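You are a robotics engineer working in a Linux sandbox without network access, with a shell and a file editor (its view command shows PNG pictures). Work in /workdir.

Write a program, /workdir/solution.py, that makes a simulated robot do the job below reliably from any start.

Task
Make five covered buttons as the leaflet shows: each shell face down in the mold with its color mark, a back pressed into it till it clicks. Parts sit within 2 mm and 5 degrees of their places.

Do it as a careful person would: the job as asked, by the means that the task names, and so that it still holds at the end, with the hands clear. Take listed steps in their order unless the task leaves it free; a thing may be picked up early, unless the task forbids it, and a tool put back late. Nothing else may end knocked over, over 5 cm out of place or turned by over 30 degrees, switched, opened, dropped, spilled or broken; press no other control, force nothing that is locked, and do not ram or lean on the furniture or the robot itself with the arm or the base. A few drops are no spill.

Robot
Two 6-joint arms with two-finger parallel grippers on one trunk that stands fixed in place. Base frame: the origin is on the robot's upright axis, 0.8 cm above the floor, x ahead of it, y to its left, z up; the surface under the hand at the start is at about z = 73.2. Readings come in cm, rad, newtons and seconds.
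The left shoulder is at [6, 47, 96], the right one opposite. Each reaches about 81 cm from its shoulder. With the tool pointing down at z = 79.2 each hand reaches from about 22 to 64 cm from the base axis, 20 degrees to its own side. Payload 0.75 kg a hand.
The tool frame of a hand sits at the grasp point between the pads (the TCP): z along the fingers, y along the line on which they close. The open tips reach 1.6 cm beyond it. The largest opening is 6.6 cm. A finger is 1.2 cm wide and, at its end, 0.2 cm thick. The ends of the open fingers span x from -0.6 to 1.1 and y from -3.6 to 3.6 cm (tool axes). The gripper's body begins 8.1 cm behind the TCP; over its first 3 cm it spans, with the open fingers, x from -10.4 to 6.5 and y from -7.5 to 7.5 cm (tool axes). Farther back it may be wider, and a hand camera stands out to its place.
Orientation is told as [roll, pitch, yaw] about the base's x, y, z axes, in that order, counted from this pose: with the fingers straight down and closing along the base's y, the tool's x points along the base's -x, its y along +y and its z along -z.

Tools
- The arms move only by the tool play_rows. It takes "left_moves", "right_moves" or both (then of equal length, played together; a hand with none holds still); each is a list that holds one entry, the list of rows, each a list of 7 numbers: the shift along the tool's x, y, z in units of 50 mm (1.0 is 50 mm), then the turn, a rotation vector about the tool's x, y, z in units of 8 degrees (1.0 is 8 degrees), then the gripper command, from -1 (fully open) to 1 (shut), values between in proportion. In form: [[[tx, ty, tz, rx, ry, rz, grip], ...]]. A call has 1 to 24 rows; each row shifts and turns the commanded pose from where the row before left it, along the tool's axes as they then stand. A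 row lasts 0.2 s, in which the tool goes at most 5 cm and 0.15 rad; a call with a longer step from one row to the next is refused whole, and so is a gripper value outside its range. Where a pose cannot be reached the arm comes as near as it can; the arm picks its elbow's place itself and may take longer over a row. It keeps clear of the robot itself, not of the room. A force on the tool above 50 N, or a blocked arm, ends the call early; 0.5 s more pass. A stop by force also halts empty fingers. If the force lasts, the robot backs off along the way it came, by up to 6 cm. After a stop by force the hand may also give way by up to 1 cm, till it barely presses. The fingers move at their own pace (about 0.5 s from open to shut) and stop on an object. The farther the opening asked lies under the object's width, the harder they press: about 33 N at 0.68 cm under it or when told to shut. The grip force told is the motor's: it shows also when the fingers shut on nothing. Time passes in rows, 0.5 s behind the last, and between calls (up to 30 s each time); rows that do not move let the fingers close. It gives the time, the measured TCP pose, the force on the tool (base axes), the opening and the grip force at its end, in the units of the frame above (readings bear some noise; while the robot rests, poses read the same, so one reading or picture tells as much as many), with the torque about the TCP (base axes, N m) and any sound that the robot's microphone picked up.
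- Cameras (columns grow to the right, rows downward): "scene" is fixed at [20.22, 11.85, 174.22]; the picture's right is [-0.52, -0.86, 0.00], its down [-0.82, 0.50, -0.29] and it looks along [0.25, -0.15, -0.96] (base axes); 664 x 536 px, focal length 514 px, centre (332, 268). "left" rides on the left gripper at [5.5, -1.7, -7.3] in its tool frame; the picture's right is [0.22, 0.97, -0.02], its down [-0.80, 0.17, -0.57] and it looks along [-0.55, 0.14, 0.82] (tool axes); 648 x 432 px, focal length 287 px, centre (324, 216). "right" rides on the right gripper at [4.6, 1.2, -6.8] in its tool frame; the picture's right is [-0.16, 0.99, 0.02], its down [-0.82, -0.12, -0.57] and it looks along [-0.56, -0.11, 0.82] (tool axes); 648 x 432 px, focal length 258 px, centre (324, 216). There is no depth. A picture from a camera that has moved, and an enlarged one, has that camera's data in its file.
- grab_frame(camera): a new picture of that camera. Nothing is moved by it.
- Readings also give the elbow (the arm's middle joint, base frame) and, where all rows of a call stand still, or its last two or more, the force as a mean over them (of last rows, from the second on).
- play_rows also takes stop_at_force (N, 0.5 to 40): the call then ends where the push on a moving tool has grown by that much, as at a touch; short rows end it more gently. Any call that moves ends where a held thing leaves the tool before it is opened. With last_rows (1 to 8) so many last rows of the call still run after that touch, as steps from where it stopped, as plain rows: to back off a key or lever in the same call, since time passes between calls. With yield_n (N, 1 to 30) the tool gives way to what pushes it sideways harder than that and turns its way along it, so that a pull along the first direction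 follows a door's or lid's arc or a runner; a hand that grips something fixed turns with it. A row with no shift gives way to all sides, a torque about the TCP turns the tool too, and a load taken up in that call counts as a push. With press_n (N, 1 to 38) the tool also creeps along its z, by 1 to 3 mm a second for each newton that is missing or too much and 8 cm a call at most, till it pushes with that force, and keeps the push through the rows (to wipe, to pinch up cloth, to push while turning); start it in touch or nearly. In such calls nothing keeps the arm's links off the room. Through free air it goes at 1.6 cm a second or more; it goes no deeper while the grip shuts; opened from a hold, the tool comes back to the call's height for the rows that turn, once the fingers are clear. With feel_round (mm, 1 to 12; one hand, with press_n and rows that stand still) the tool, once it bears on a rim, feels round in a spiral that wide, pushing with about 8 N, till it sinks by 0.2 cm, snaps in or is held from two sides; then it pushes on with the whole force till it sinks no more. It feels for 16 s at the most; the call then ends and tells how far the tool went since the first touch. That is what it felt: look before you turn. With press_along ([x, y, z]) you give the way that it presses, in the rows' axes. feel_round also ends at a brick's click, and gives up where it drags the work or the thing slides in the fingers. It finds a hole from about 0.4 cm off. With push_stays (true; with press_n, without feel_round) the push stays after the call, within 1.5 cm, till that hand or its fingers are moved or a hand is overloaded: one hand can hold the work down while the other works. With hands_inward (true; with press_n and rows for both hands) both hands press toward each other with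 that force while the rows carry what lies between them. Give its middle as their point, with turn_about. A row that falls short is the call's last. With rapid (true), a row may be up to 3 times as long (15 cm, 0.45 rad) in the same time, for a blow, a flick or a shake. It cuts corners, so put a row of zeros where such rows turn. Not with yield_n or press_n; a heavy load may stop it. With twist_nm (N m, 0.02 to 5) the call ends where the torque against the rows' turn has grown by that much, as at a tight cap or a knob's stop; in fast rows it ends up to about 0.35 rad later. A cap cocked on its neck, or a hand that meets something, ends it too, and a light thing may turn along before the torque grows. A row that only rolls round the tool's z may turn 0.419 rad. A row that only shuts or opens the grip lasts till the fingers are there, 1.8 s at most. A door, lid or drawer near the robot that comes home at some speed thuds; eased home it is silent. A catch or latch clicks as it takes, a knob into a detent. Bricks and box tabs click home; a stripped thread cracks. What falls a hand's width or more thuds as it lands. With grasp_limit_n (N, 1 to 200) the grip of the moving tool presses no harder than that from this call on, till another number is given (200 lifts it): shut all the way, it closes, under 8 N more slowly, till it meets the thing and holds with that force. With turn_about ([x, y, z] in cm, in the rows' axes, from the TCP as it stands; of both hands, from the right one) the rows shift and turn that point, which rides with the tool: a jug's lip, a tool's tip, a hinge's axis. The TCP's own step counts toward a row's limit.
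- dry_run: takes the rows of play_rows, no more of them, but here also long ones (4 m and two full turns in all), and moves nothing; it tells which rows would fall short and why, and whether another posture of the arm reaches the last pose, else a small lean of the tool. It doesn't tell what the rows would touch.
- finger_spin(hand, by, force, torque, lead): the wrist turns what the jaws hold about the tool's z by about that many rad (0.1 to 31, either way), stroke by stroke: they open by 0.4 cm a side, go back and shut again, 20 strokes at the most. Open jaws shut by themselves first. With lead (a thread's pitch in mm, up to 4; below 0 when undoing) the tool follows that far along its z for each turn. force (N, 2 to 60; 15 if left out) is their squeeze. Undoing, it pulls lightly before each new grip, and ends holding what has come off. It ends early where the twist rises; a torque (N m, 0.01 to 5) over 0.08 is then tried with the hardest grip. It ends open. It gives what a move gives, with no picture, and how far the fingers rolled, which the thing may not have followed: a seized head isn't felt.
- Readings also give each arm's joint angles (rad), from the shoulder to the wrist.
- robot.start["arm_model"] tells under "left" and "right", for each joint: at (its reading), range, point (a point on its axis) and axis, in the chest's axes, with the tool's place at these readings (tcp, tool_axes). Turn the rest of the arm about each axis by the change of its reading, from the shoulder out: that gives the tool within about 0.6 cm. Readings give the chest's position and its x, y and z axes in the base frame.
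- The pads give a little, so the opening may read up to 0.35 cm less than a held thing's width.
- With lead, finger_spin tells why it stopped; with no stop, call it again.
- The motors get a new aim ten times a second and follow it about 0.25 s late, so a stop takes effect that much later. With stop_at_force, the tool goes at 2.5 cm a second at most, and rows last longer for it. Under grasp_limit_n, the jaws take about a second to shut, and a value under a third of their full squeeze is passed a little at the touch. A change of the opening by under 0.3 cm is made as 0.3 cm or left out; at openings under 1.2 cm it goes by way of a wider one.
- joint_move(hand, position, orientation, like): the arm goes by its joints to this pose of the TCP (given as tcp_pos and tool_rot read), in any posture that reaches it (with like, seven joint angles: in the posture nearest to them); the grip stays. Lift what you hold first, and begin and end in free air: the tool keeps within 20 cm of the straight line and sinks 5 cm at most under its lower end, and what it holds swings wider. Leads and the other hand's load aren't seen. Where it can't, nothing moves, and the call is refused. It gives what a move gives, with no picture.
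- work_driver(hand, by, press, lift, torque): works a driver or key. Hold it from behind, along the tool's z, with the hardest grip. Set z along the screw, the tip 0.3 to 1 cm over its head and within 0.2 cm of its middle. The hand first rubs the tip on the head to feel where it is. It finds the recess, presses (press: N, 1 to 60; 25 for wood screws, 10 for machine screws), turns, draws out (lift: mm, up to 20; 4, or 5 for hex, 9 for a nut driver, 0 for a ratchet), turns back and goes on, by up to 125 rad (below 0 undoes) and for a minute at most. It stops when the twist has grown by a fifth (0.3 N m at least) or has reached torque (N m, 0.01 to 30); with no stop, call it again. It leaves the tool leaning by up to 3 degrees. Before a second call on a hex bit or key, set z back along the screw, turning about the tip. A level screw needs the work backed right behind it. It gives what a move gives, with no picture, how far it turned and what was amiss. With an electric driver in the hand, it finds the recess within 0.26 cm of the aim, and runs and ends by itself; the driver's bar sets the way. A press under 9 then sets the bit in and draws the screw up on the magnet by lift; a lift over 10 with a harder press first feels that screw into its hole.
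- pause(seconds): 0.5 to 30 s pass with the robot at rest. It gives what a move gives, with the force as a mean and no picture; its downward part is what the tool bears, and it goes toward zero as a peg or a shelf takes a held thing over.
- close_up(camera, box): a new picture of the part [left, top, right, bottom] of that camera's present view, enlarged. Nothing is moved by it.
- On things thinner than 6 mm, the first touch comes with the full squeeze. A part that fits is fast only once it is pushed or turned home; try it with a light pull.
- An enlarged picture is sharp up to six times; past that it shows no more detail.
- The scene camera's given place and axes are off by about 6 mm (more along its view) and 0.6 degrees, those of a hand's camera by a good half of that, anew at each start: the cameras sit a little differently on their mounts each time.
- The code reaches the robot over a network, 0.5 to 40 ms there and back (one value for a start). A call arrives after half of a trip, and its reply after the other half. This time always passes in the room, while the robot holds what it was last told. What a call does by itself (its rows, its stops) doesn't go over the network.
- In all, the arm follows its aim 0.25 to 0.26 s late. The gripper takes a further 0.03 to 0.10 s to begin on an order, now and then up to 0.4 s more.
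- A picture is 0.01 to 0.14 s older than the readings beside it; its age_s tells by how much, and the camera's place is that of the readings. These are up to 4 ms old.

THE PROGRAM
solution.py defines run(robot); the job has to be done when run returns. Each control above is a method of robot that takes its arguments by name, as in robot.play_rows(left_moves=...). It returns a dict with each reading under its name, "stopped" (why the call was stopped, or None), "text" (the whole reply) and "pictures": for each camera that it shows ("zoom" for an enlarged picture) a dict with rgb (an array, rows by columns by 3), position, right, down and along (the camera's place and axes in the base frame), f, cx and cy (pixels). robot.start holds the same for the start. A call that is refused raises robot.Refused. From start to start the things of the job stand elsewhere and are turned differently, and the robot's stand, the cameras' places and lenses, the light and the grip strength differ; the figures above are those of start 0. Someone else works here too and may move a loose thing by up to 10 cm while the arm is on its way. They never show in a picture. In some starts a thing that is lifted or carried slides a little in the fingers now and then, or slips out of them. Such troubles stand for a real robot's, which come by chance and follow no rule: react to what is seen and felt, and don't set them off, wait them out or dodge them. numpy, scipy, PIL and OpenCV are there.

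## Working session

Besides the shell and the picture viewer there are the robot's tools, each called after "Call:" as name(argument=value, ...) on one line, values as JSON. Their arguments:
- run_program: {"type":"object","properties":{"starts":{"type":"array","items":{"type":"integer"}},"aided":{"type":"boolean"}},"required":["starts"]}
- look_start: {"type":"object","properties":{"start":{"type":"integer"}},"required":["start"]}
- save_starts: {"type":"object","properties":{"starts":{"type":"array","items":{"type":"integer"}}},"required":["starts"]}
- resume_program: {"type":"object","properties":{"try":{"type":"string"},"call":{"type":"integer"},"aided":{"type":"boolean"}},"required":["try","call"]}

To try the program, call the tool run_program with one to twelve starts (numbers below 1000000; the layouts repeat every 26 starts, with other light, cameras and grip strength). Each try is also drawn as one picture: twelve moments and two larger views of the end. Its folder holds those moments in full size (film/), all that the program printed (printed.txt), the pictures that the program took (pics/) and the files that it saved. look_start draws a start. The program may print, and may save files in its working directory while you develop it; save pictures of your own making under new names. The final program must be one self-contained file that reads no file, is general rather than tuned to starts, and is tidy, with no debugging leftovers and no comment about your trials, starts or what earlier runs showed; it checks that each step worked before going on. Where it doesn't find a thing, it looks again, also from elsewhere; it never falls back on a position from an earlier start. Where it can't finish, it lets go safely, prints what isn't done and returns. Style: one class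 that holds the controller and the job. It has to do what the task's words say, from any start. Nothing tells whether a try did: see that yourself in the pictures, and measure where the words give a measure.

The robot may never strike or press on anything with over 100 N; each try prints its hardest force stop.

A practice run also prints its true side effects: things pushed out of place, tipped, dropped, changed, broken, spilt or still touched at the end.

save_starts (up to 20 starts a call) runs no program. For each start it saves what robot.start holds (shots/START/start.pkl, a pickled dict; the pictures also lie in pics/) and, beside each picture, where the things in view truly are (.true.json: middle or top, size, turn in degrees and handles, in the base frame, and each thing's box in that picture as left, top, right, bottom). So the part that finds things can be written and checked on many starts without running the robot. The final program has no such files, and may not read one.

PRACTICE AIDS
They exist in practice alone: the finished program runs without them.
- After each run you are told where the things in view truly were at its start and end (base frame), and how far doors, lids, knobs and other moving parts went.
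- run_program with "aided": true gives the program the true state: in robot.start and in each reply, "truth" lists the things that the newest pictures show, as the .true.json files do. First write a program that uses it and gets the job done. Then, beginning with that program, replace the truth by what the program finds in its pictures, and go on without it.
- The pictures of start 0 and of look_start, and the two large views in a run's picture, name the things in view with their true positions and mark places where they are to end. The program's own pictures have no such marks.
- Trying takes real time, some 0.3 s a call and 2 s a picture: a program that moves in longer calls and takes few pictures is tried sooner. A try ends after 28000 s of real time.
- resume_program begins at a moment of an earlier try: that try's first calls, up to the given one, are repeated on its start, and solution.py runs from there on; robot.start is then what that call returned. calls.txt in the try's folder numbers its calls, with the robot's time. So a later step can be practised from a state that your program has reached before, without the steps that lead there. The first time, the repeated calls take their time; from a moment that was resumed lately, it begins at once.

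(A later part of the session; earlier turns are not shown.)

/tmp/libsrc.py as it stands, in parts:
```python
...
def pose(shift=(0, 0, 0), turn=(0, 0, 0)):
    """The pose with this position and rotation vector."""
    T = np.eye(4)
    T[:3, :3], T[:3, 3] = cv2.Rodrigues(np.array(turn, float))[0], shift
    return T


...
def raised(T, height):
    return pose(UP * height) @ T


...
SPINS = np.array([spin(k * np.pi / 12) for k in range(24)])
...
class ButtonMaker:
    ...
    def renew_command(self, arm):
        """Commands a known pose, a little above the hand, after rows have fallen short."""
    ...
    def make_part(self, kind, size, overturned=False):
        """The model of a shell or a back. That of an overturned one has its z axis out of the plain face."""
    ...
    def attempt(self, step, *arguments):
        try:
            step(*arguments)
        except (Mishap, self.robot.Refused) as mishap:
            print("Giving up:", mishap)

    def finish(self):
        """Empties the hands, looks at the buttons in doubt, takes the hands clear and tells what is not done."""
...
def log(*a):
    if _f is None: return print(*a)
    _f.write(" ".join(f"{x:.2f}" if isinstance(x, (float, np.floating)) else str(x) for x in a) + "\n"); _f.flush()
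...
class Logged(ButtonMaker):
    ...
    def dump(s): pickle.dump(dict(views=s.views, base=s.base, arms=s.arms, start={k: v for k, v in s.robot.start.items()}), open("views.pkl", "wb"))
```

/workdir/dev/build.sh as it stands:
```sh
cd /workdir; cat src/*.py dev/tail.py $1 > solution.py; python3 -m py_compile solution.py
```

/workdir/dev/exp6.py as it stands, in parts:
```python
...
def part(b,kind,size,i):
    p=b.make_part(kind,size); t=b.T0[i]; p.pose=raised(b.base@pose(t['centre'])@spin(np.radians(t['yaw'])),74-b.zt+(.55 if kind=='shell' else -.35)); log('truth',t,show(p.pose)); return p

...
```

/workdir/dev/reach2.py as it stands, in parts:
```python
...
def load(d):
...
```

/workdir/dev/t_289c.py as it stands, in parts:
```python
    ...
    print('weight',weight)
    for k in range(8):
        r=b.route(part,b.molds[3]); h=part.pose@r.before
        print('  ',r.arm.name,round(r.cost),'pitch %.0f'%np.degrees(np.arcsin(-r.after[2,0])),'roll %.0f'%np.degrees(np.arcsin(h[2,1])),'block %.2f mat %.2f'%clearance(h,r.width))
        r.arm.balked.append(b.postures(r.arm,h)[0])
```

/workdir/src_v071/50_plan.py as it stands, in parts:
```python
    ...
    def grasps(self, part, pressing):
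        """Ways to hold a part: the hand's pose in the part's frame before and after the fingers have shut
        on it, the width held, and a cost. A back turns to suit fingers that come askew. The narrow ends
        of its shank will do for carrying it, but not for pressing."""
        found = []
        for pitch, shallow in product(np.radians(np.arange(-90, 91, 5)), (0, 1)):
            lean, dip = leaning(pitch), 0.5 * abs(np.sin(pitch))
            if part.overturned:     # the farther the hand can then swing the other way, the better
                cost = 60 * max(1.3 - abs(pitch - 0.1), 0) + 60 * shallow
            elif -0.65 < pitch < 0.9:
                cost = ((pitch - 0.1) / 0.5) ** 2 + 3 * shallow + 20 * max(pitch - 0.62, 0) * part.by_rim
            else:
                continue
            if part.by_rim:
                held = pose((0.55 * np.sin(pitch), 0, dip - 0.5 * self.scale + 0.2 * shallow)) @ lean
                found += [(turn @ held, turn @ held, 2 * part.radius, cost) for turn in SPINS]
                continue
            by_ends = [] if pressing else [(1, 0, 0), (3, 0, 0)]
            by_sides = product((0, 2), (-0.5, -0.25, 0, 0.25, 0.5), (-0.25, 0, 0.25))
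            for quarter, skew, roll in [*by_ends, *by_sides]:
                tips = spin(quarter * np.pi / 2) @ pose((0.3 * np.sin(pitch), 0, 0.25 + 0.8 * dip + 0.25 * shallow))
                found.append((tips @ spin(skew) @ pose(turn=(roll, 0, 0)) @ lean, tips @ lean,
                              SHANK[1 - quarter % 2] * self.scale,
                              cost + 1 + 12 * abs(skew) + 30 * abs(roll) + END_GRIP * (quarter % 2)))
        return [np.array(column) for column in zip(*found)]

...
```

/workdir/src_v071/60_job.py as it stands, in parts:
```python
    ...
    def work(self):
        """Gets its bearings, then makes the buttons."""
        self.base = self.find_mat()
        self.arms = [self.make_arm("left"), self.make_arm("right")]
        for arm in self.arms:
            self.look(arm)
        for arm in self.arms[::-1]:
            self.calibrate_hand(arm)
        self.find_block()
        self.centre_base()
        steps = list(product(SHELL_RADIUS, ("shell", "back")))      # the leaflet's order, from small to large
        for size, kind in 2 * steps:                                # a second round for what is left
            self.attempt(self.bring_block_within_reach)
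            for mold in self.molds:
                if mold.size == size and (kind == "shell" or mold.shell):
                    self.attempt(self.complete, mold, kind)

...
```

View /tmp/e0.png

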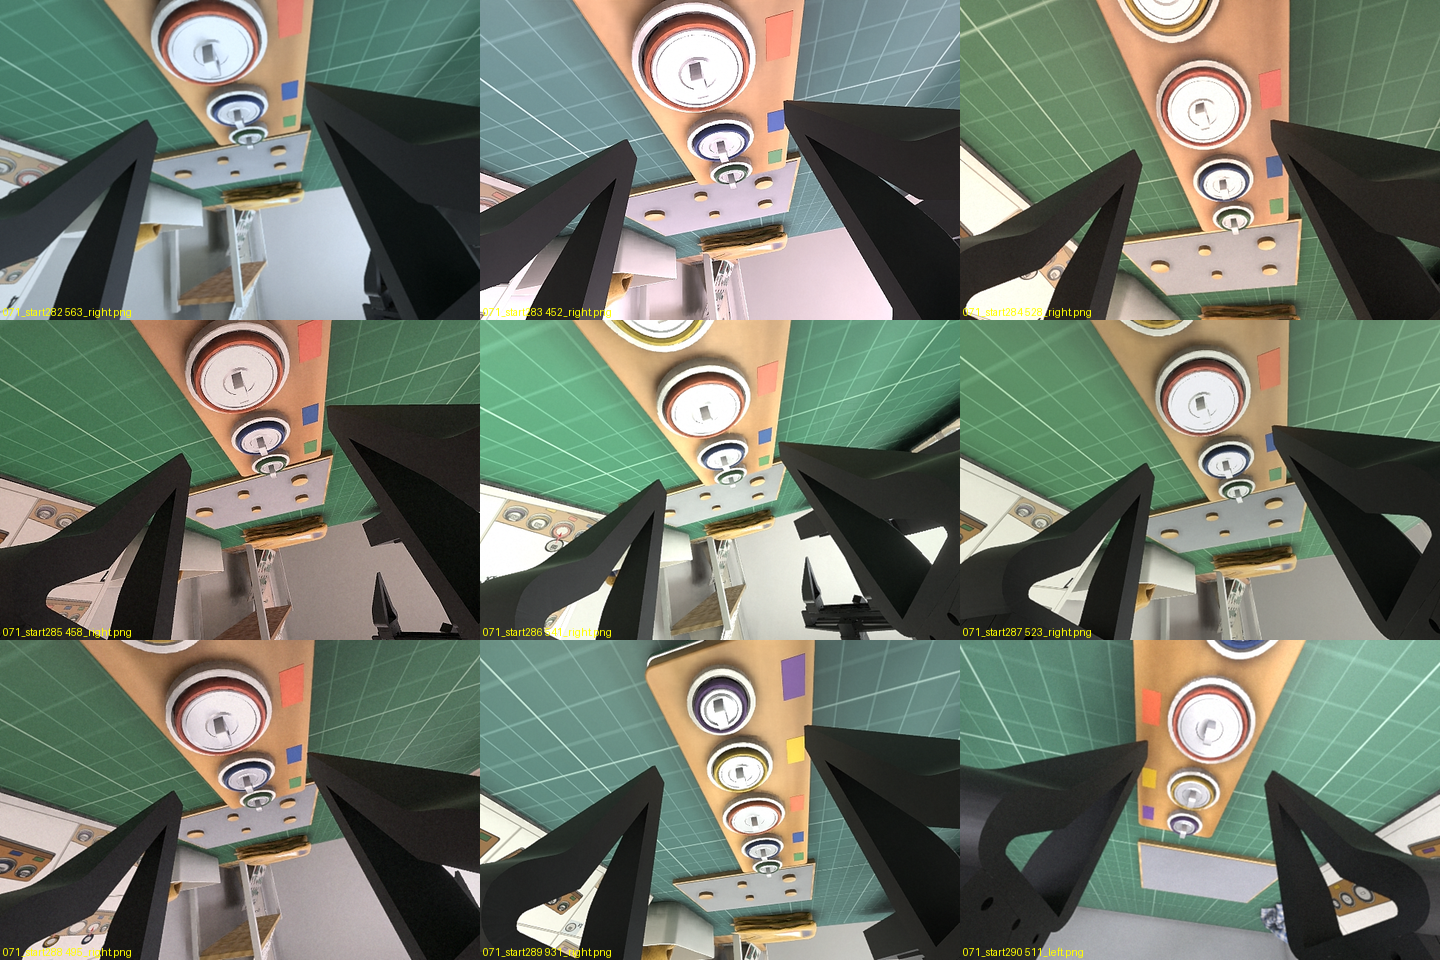

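View /tmp/e1.png

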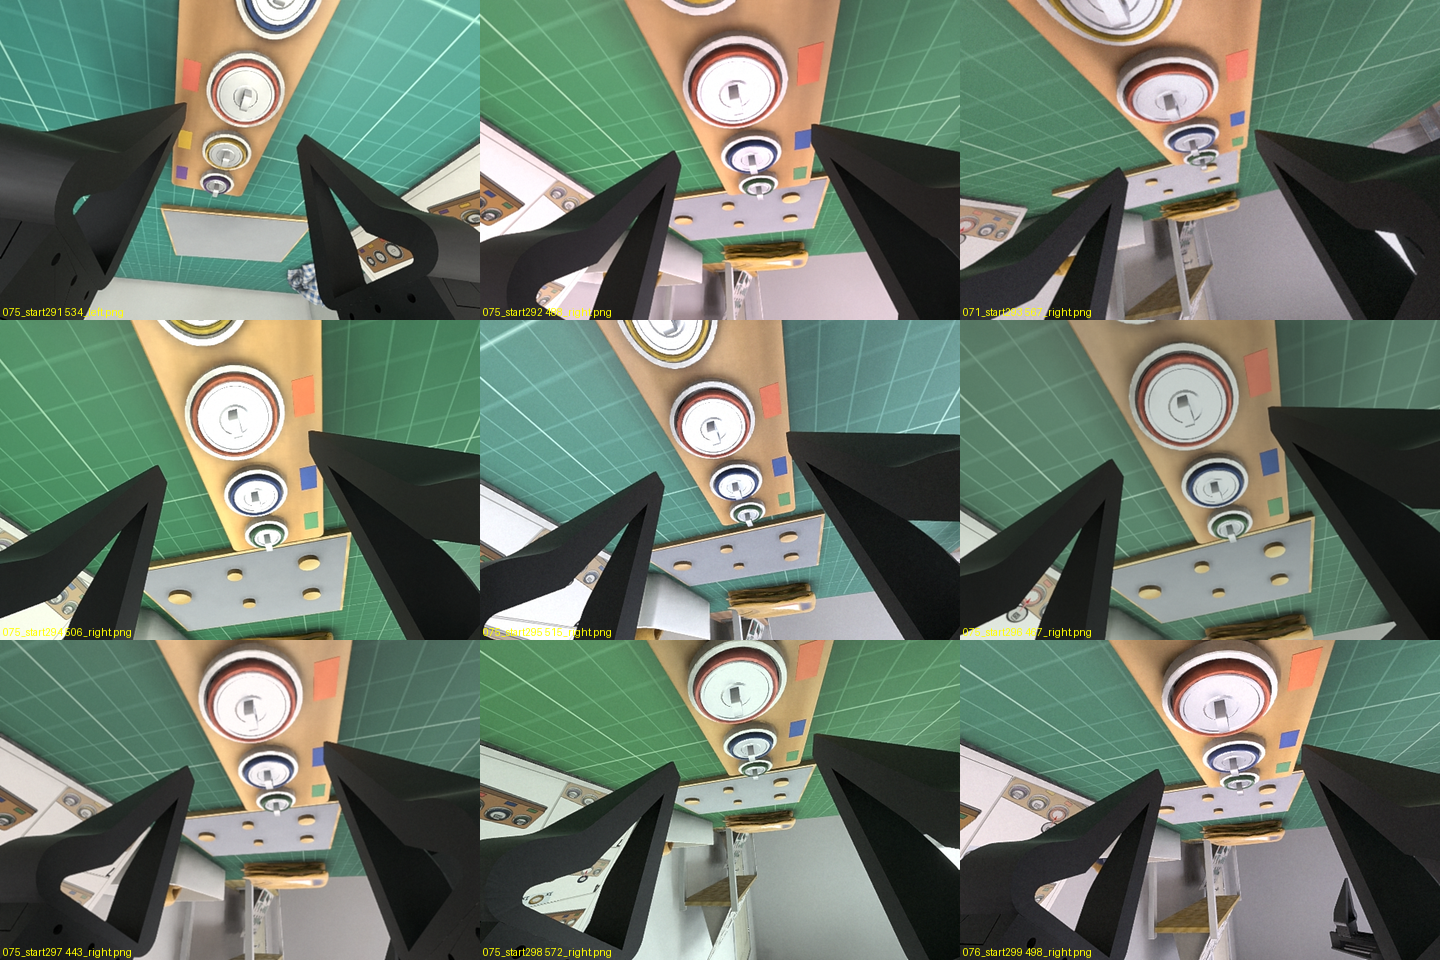

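View /tmp/e2.png

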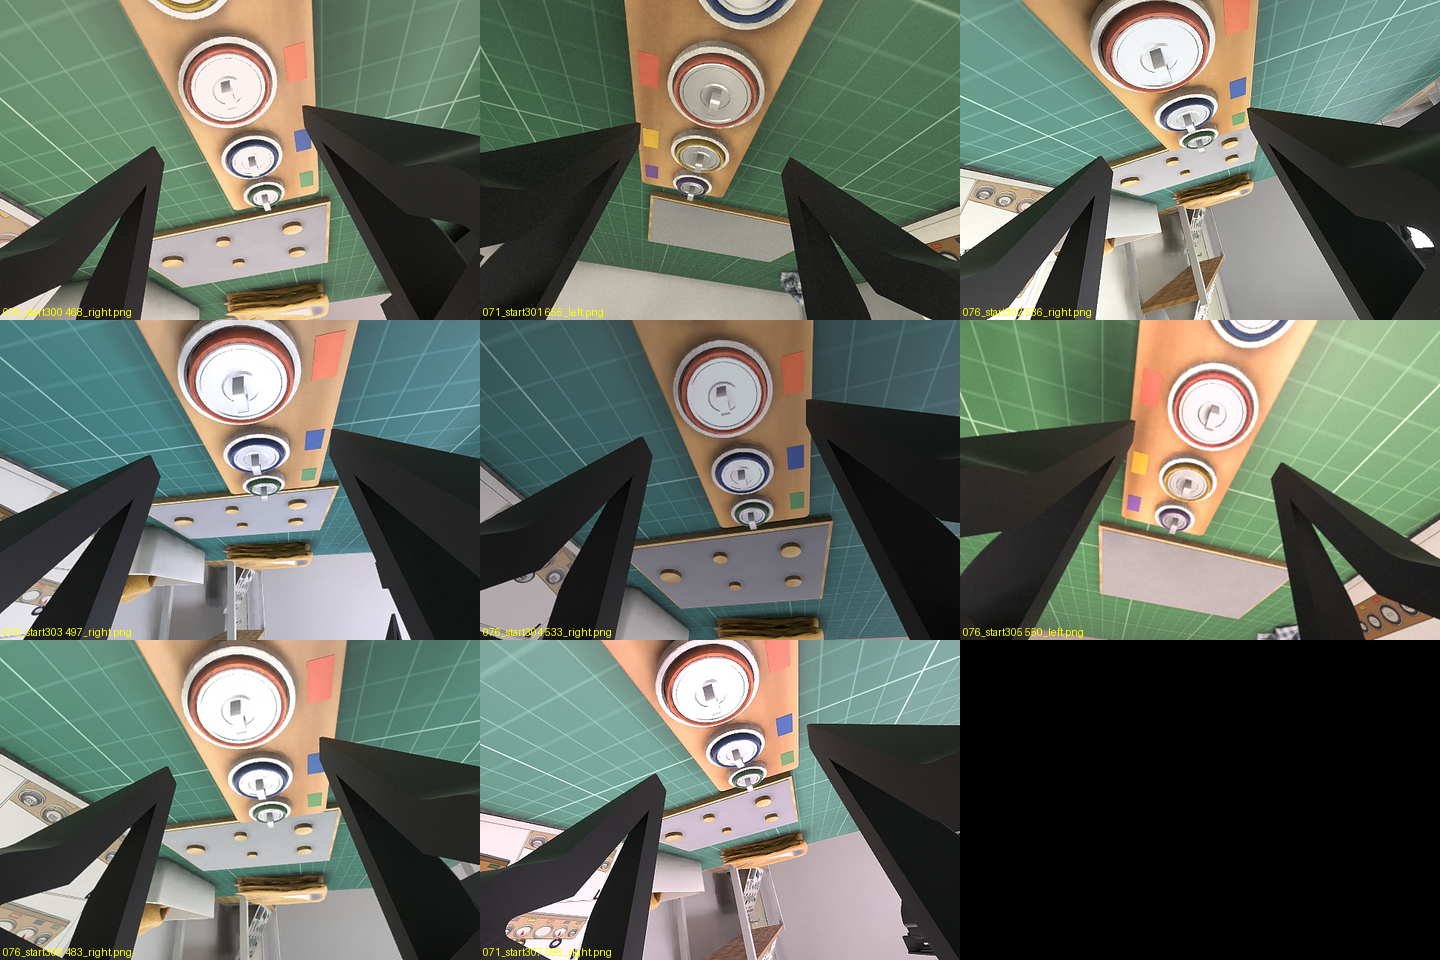

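```bash
cd /workdir && python3 - <<'E'
p='src/50_plan.py'; s=open(p).read()
old='''                held = pose((0.55 * np.sin(pitch), 0, dip - 0.5 * self.scale + 0.2 * shallow)) @ lean
                found += [(turn @ held, turn @ held, 2 * part.radius, cost) for turn in SPINS]
                continue
'''
new='''                tips = pose((0.55 * np.sin(pitch), 0, dip - 0.5 * self.scale + 0.2 * shallow))
                found += [(held, held, 2 * part.radius, cost) for held in SPINS @ tips @ lean]
                if part.kind == "back" and not shallow:     # it rests aslant on its shank
                    for roll in (-0.25, 0.25):
                        rolled = pose(turn=(roll, 0, 0)) @ raised(tips, -abs(roll) * part.radius)
                        found += [(held, held, 2 * part.radius, cost + 20) for held in SPINS @ rolled @ lean]
                continue
'''
assert old in s; open(p,'w').write(s.replace(old,new))
E
cd dev && sed -i "s/'roll %.0f'%np.degrees(np.arcsin(h\[2,1\]))/'roll %.0f rel %.0f z %.2f'%(np.degrees(np.arcsin(h[2,1])),np.degrees(np.arcsin(r.after[2,1])),r.after[2,3])/; s/range(8)/range(4)/" t_289c.py && python3 t_289c.py
```

```text
334 True [38.79 -7.6   1.25] yaw -8.7 tilt 40.8 [0.37 0.54 0.76]
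weight 1
   left 59 pitch -34 roll 14 rel -14 z -0.60 block 0.26 mat -0.04
   right 62 pitch -34 roll 14 rel -14 z -0.60 block 0.26 mat -0.04
   left 71 pitch 34 roll -14 rel 14 z -0.60 block 0.09 mat -0.04
   right 73 pitch 34 roll -14 rel 14 z -0.60 block 0.09 mat -0.04
weight 10
   left 87 pitch -34 roll 14 rel -14 z -0.60 block 0.26 mat -0.04
   right 90 pitch -34 roll 14 rel -14 z -0.60 block 0.26 mat -0.04
   left 99 pitch 34 roll -14 rel 14 z -0.60 block 0.09 mat -0.04
   right 101 pitch 34 roll -14 rel 14 z -0.60 block 0.09 mat -0.04
weight 25
   left 134 pitch -34 roll 14 rel -14 z -0.60 block 0.26 mat -0.04
   right 137 pitch -34 roll 14 rel -14 z -0.60 block 0.26 mat -0.04
   left 146 pitch 34 roll -14 rel 14 z -0.60 block 0.09 mat -0.04
   right 148 pitch 34 roll -14 rel 14 z -0.60 block 0.09 mat -0.04
```

```bash
cd /workdir && cat > dev/res289.py <<'E'
class Res(Full):
    def make_arm(b,name):
        a=super().make_arm(name); b.renew_command(a); return a
    def fill(b):
        for m in b.molds:
            if m.size!='large':
                m.shell=b.make_part('shell',m.size)
                if m.size=='small': m.back=b.make_part('back',m.size)
    def find_block(b):
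        b.scale=1.0; b.fill(); super().find_block(); b.fill(); b.disturbed=True
    def centre_base(b):
        super().centre_base(); b.last_seen=b.block@pose((-6,-5,0))
    def review(b,m):
        if m.placing: super().review(m)
        else: m.checked=True
def run(robot):
    b=Res(robot)
    b.robot.start=pickle.load(open('/workdir/shots/289/start.pkl','rb'))
    try: b.attempt(b.work); b.finish()
    except Exception: log(traceback.format_exc())
    log('END',[(bool(m.shell),bool(m.back)) for m in b.molds]); b.dump()
E
sh dev/build.sh "dev/full.py dev/res289.py"
```

```text
(no output)
```

Call:
resume_program(try="071_start289", call=290, aided=true)

```text
start 289: the program ran to its end; ended at 764 s after 301 calls; force stops 0; side effects: none; picture: runs/077_start289/film.png
truly, at the start (base frame, cm): mold block middle [44.3, 3.9, 74.6], turned -82.0 degrees; button shell middle [46.4, 32.6, 75.3], turned -82.0 degrees; button shell middle [39.7, 24.2, 75.3], turned -82.0 degrees; button shell middle [54.3, 29.1, 75.3], turned -82.0 degrees; button shell middle [38.7, 31.6, 75.3], turned -82.0 degrees; button shell middle [47.4, 25.2, 75.3], turned -82.0 degrees; small button back middle [66.2, -17.0, 74.7], turned -67.0 degrees; medium button back middle [49.9, -30.1, 74.7], turned 116.0 degrees; large button back middle [62.2, -25.6, 74.7], turned -38.0 degrees; medium button back middle [41.9, -31.8, 74.5], turned 123.0 degrees; small button back middle [55.9, -28.7, 74.7], turned 131.0 degrees; backs board middle [53.9, -21.8, 73.6], turned -89.0 degrees; shell board middle [46.3, 30.9, 73.9], turned -82.0 degrees
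truly, at the end (base frame, cm): mold block middle [44.3, 3.9, 74.6], turned -82.0 degrees; button shell middle [43.6, 15.2, 75.9], turned -99.0 degrees; button shell middle [44.3, 10.1, 75.9], turned -79.0 degrees; button shell middle [45.0, 4.0, 75.9], turned -103.0 degrees; button shell middle [46.0, -2.2, 75.9], turned -174.0 degrees; button shell middle [46.6, -7.1, 75.9], turned 137.0 degrees; small button back middle [43.6, 15.2, 76.7], turned -83.0 degrees; medium button back middle [44.3, 10.1, 76.7], turned 99.0 degrees; large button back middle [45.0, 4.0, 76.7], turned 95.0 degrees; medium button back middle [46.0, -2.2, 76.7], turned -82.0 degrees; small button back middle [46.6, -7.1, 76.7], turned -82.0 degrees; shell board middle [46.3, 30.9, 73.9], turned -82.0 degrees; folded yellow t-shirt middle [41.0, 59.5, 76.2], turned -81.0 degrees; folded yellow t-shirt middle [41.9, 60.0, 74.1], turned -84.0 degrees; backs board middle [53.9, -21.8, 73.6], turned -89.0 degrees
```

```bash
cd /workdir && cp solution_v071.py solution.py && grep -v "rec \|colour\|fit_block\|spot_block\|  look" runs/077_start289/log.txt | cut -c1-170 | head -70
```

```text
    calibrate_fingers 14 right * -> 0.97
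    calibrate_fingers 24 left * -> 0.97
find_block n=24 t=342 cpu=2
complete n=34 t=358 cpu=6 mold11.2 shell
complete n=34 t=358 cpu=6 mold-11.2 shell
complete n=34 t=358 cpu=6 mold11.2 back
complete n=34 t=358 cpu=6 mold-11.2 back
complete n=34 t=358 cpu=6 mold6.2 shell
complete n=34 t=358 cpu=6 mold-6.2 shell
complete n=34 t=358 cpu=7 mold6.2 back
scan n=36 t=366 cpu=7 right back
scan n=46 t=406 cpu=44 right back
scan n=57 t=435 cpu=68 left back
scan n=68 t=462 cpu=90 right back
scan n=77 t=480 cpu=106 right back
scan n=87 t=508 cpu=130 right back
take n=91 t=508 cpu=135 medium back mold6.2
    route 91 medium back mold6.2 -> plan(left 42.0 w3.2 pitch-35 skew0 z-0.21 rest=False)
    stays 99 True part 0.62 [ 0.03  0.02 -0.04]
    settle 100 1 [0.02 0.02 0.14] Fz 2.50
    settle 104 4 [ 0.12 -0.03  0.18] Fz 10.30
    grip 106 5.03 0.00
PRINT Trying again: the fingers missed a medium back
take n=107 t=537 cpu=136 medium back mold6.2
    route 107 medium back mold6.2 -> plan(left 38.2 w3.2 pitch-53 skew0 z-0.48 rest=False)
    stays 116 True part 0.72 [ 0.03 -0.03 -0.04]
    settle 117 1 [0.01 0.04 0.  ] Fz 3.90
    settle 119 2 [-0.1   0.03  0.22] Fz 11.90
    grip 121 5.13 0.00
PRINT Trying again: the fingers missed a medium back
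take n=122 t=561 cpu=136 medium back mold6.2
    route 122 medium back mold6.2 -> plan(right 48.9 w3.2 pitch-43 skew0 z-0.53 rest=False)
    stays 132 True part 0.82 [ 0.01  0.01 -0.08]
    settle 133 1 [-0.07  0.07  0.15] Fz 3.30
    settle 138 5 [0.07 0.13 0.13] Fz 4.50
    grip 139 3.02 29.70
drop_off n=139 t=586 cpu=136 right
    settle 148 2 [ 0.01 -0.01 -0.1 ] Fz 5.20
    grip 150 4.45 0.00
scan n=154 t=613 cpu=137 right back
take n=156 t=613 cpu=139 medium back mold6.2
    route 156 medium back mold6.2 -> plan(left 1.4 w0.5 pitch15 skew0 z0.35 rest=False)
    stays 163 True part 0.62 [ 0.   -0.02  0.03]
    settle 165 2 [ 0.01  0.11 -0.1 ] Fz 3.70
    settle 167 2 [ 0.03 -0.05  0.01] Fz 4.20
    grip 168 0.39 29.30
press_back n=168 t=628 cpu=139 left mold6.2
    held 173 True [0.81 0.81 0.81] [ 0.03  0.04 -0.03] [ 1.  0. -1.] [46.02  3.63  6.64] yaw 91.3 tilt 1.4 true [45.44  3.44] d3.2 yaw 91 tilt 1
    stays 175 True block 0.72 [-0.03 -0.01 -0.01]
    settle 178 3 [0.06 0.01 0.02] Fz 2.50
    settle 180 2 [-0.02  0.02 -0.01] Fz 4.80
      press 181 [ 0.03 -0.01  0.12] [2.2, -2.2, 9.9]
      press 182 [ 0.03 -0.01  0.09] [-5.5, 4.0, 11.6]
  !! call 183 None ['heard: snap']
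      press 183 [0.01 0.02 0.01] [-0.7, 1.0, 14.3]
      press 184 [0.   0.02 0.01] [2.4, -2.7, 18.9]
    grip 187 1.68 0.00
  SEATED medium back mold6.2 [-0.03 -0.04  0.09] yaw 91.8 tilt 0.0
complete n=191 t=648 cpu=140 mold-6.2 back
take n=191 t=648 cpu=140 medium back mold-6.2
    route 191 medium back mold-6.2 -> plan(right 2.0 w0.5 pitch20 skew0 z0.39 rest=False)
    stays 198 True part 0.54 [-0.01 -0.01 -0.01]
    settle 198 0 [-0.1   0.01  0.15] Fz 4.80
    settle 201 3 [-0.04 -0.06 -0.01] Fz 3.50
    grip 202 0.39 29.90
press_back n=202 t=662 cpu=141 right mold-6.2
    held 208 True [0.8  0.79 0.8 ] [-0.02 -0.    0.03] [ 1. -1. -1.] [45.23 -8.93  5.69] yaw -89.3 tilt 1.6 true [44.55 -8.95] d3.2 yaw -89 tilt 2
    stays 210 True block 0.59 [-0.04  0.03  0.03]
    settle 213 3 [-0.01 -0.05  0.15] Fz -4.50
    settle 216 3 [-0.11 -0.06 -0.01] Fz 3.70
```

```bash
cd /workdir && python3 - <<'E'
p='src/50_plan.py'; s=open(p).read()
old="     # it rests aslant on its shank"
if old in s: open(p,'w').write(s.replace(old,"     # overturned, it rests aslant on its shank"))
p='src/60_job.py'; s=open(p).read()
old='''            self.attempt(self.bring_block_within_reach)
            for mold in self.molds:
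'''
new='''            self.attempt(self.bring_block_within_reach)
            for mold in 2 * self.molds:                             # a second go before the next step
'''
if old in s: open(p,'w').write(s.replace(old,new))
E
cat src/*.py > solution.py && python3 -m py_compile solution.py && diff solution_v071.py solution.py; awk 'length>120' solution.py; cp solution.py solution_v078.py; rm -rf src_v078; cp -r src src_v078
```

```text
1113,1114c1113,1118
<                 held = pose((0.55 * np.sin(pitch), 0, dip - 0.5 * self.scale + 0.2 * shallow)) @ lean
<                 found += [(turn @ held, turn @ held, 2 * part.radius, cost) for turn in SPINS]
---
>                 tips = pose((0.55 * np.sin(pitch), 0, dip - 0.5 * self.scale + 0.2 * shallow))
>                 found += [(held, held, 2 * part.radius, cost) for held in SPINS @ tips @ lean]
>                 if part.kind == "back" and not shallow:     # overturned, it rests aslant on its shank
>                     for roll in (-0.25, 0.25):
>                         rolled = pose(turn=(roll, 0, 0)) @ raised(tips, -abs(roll) * part.radius)
>                         found += [(held, held, 2 * part.radius, cost + 20) for held in SPINS @ rolled @ lean]
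1642c1646
<             for mold in self.molds:
---
>             for mold in 2 * self.molds:                             # a second go before the next step
```

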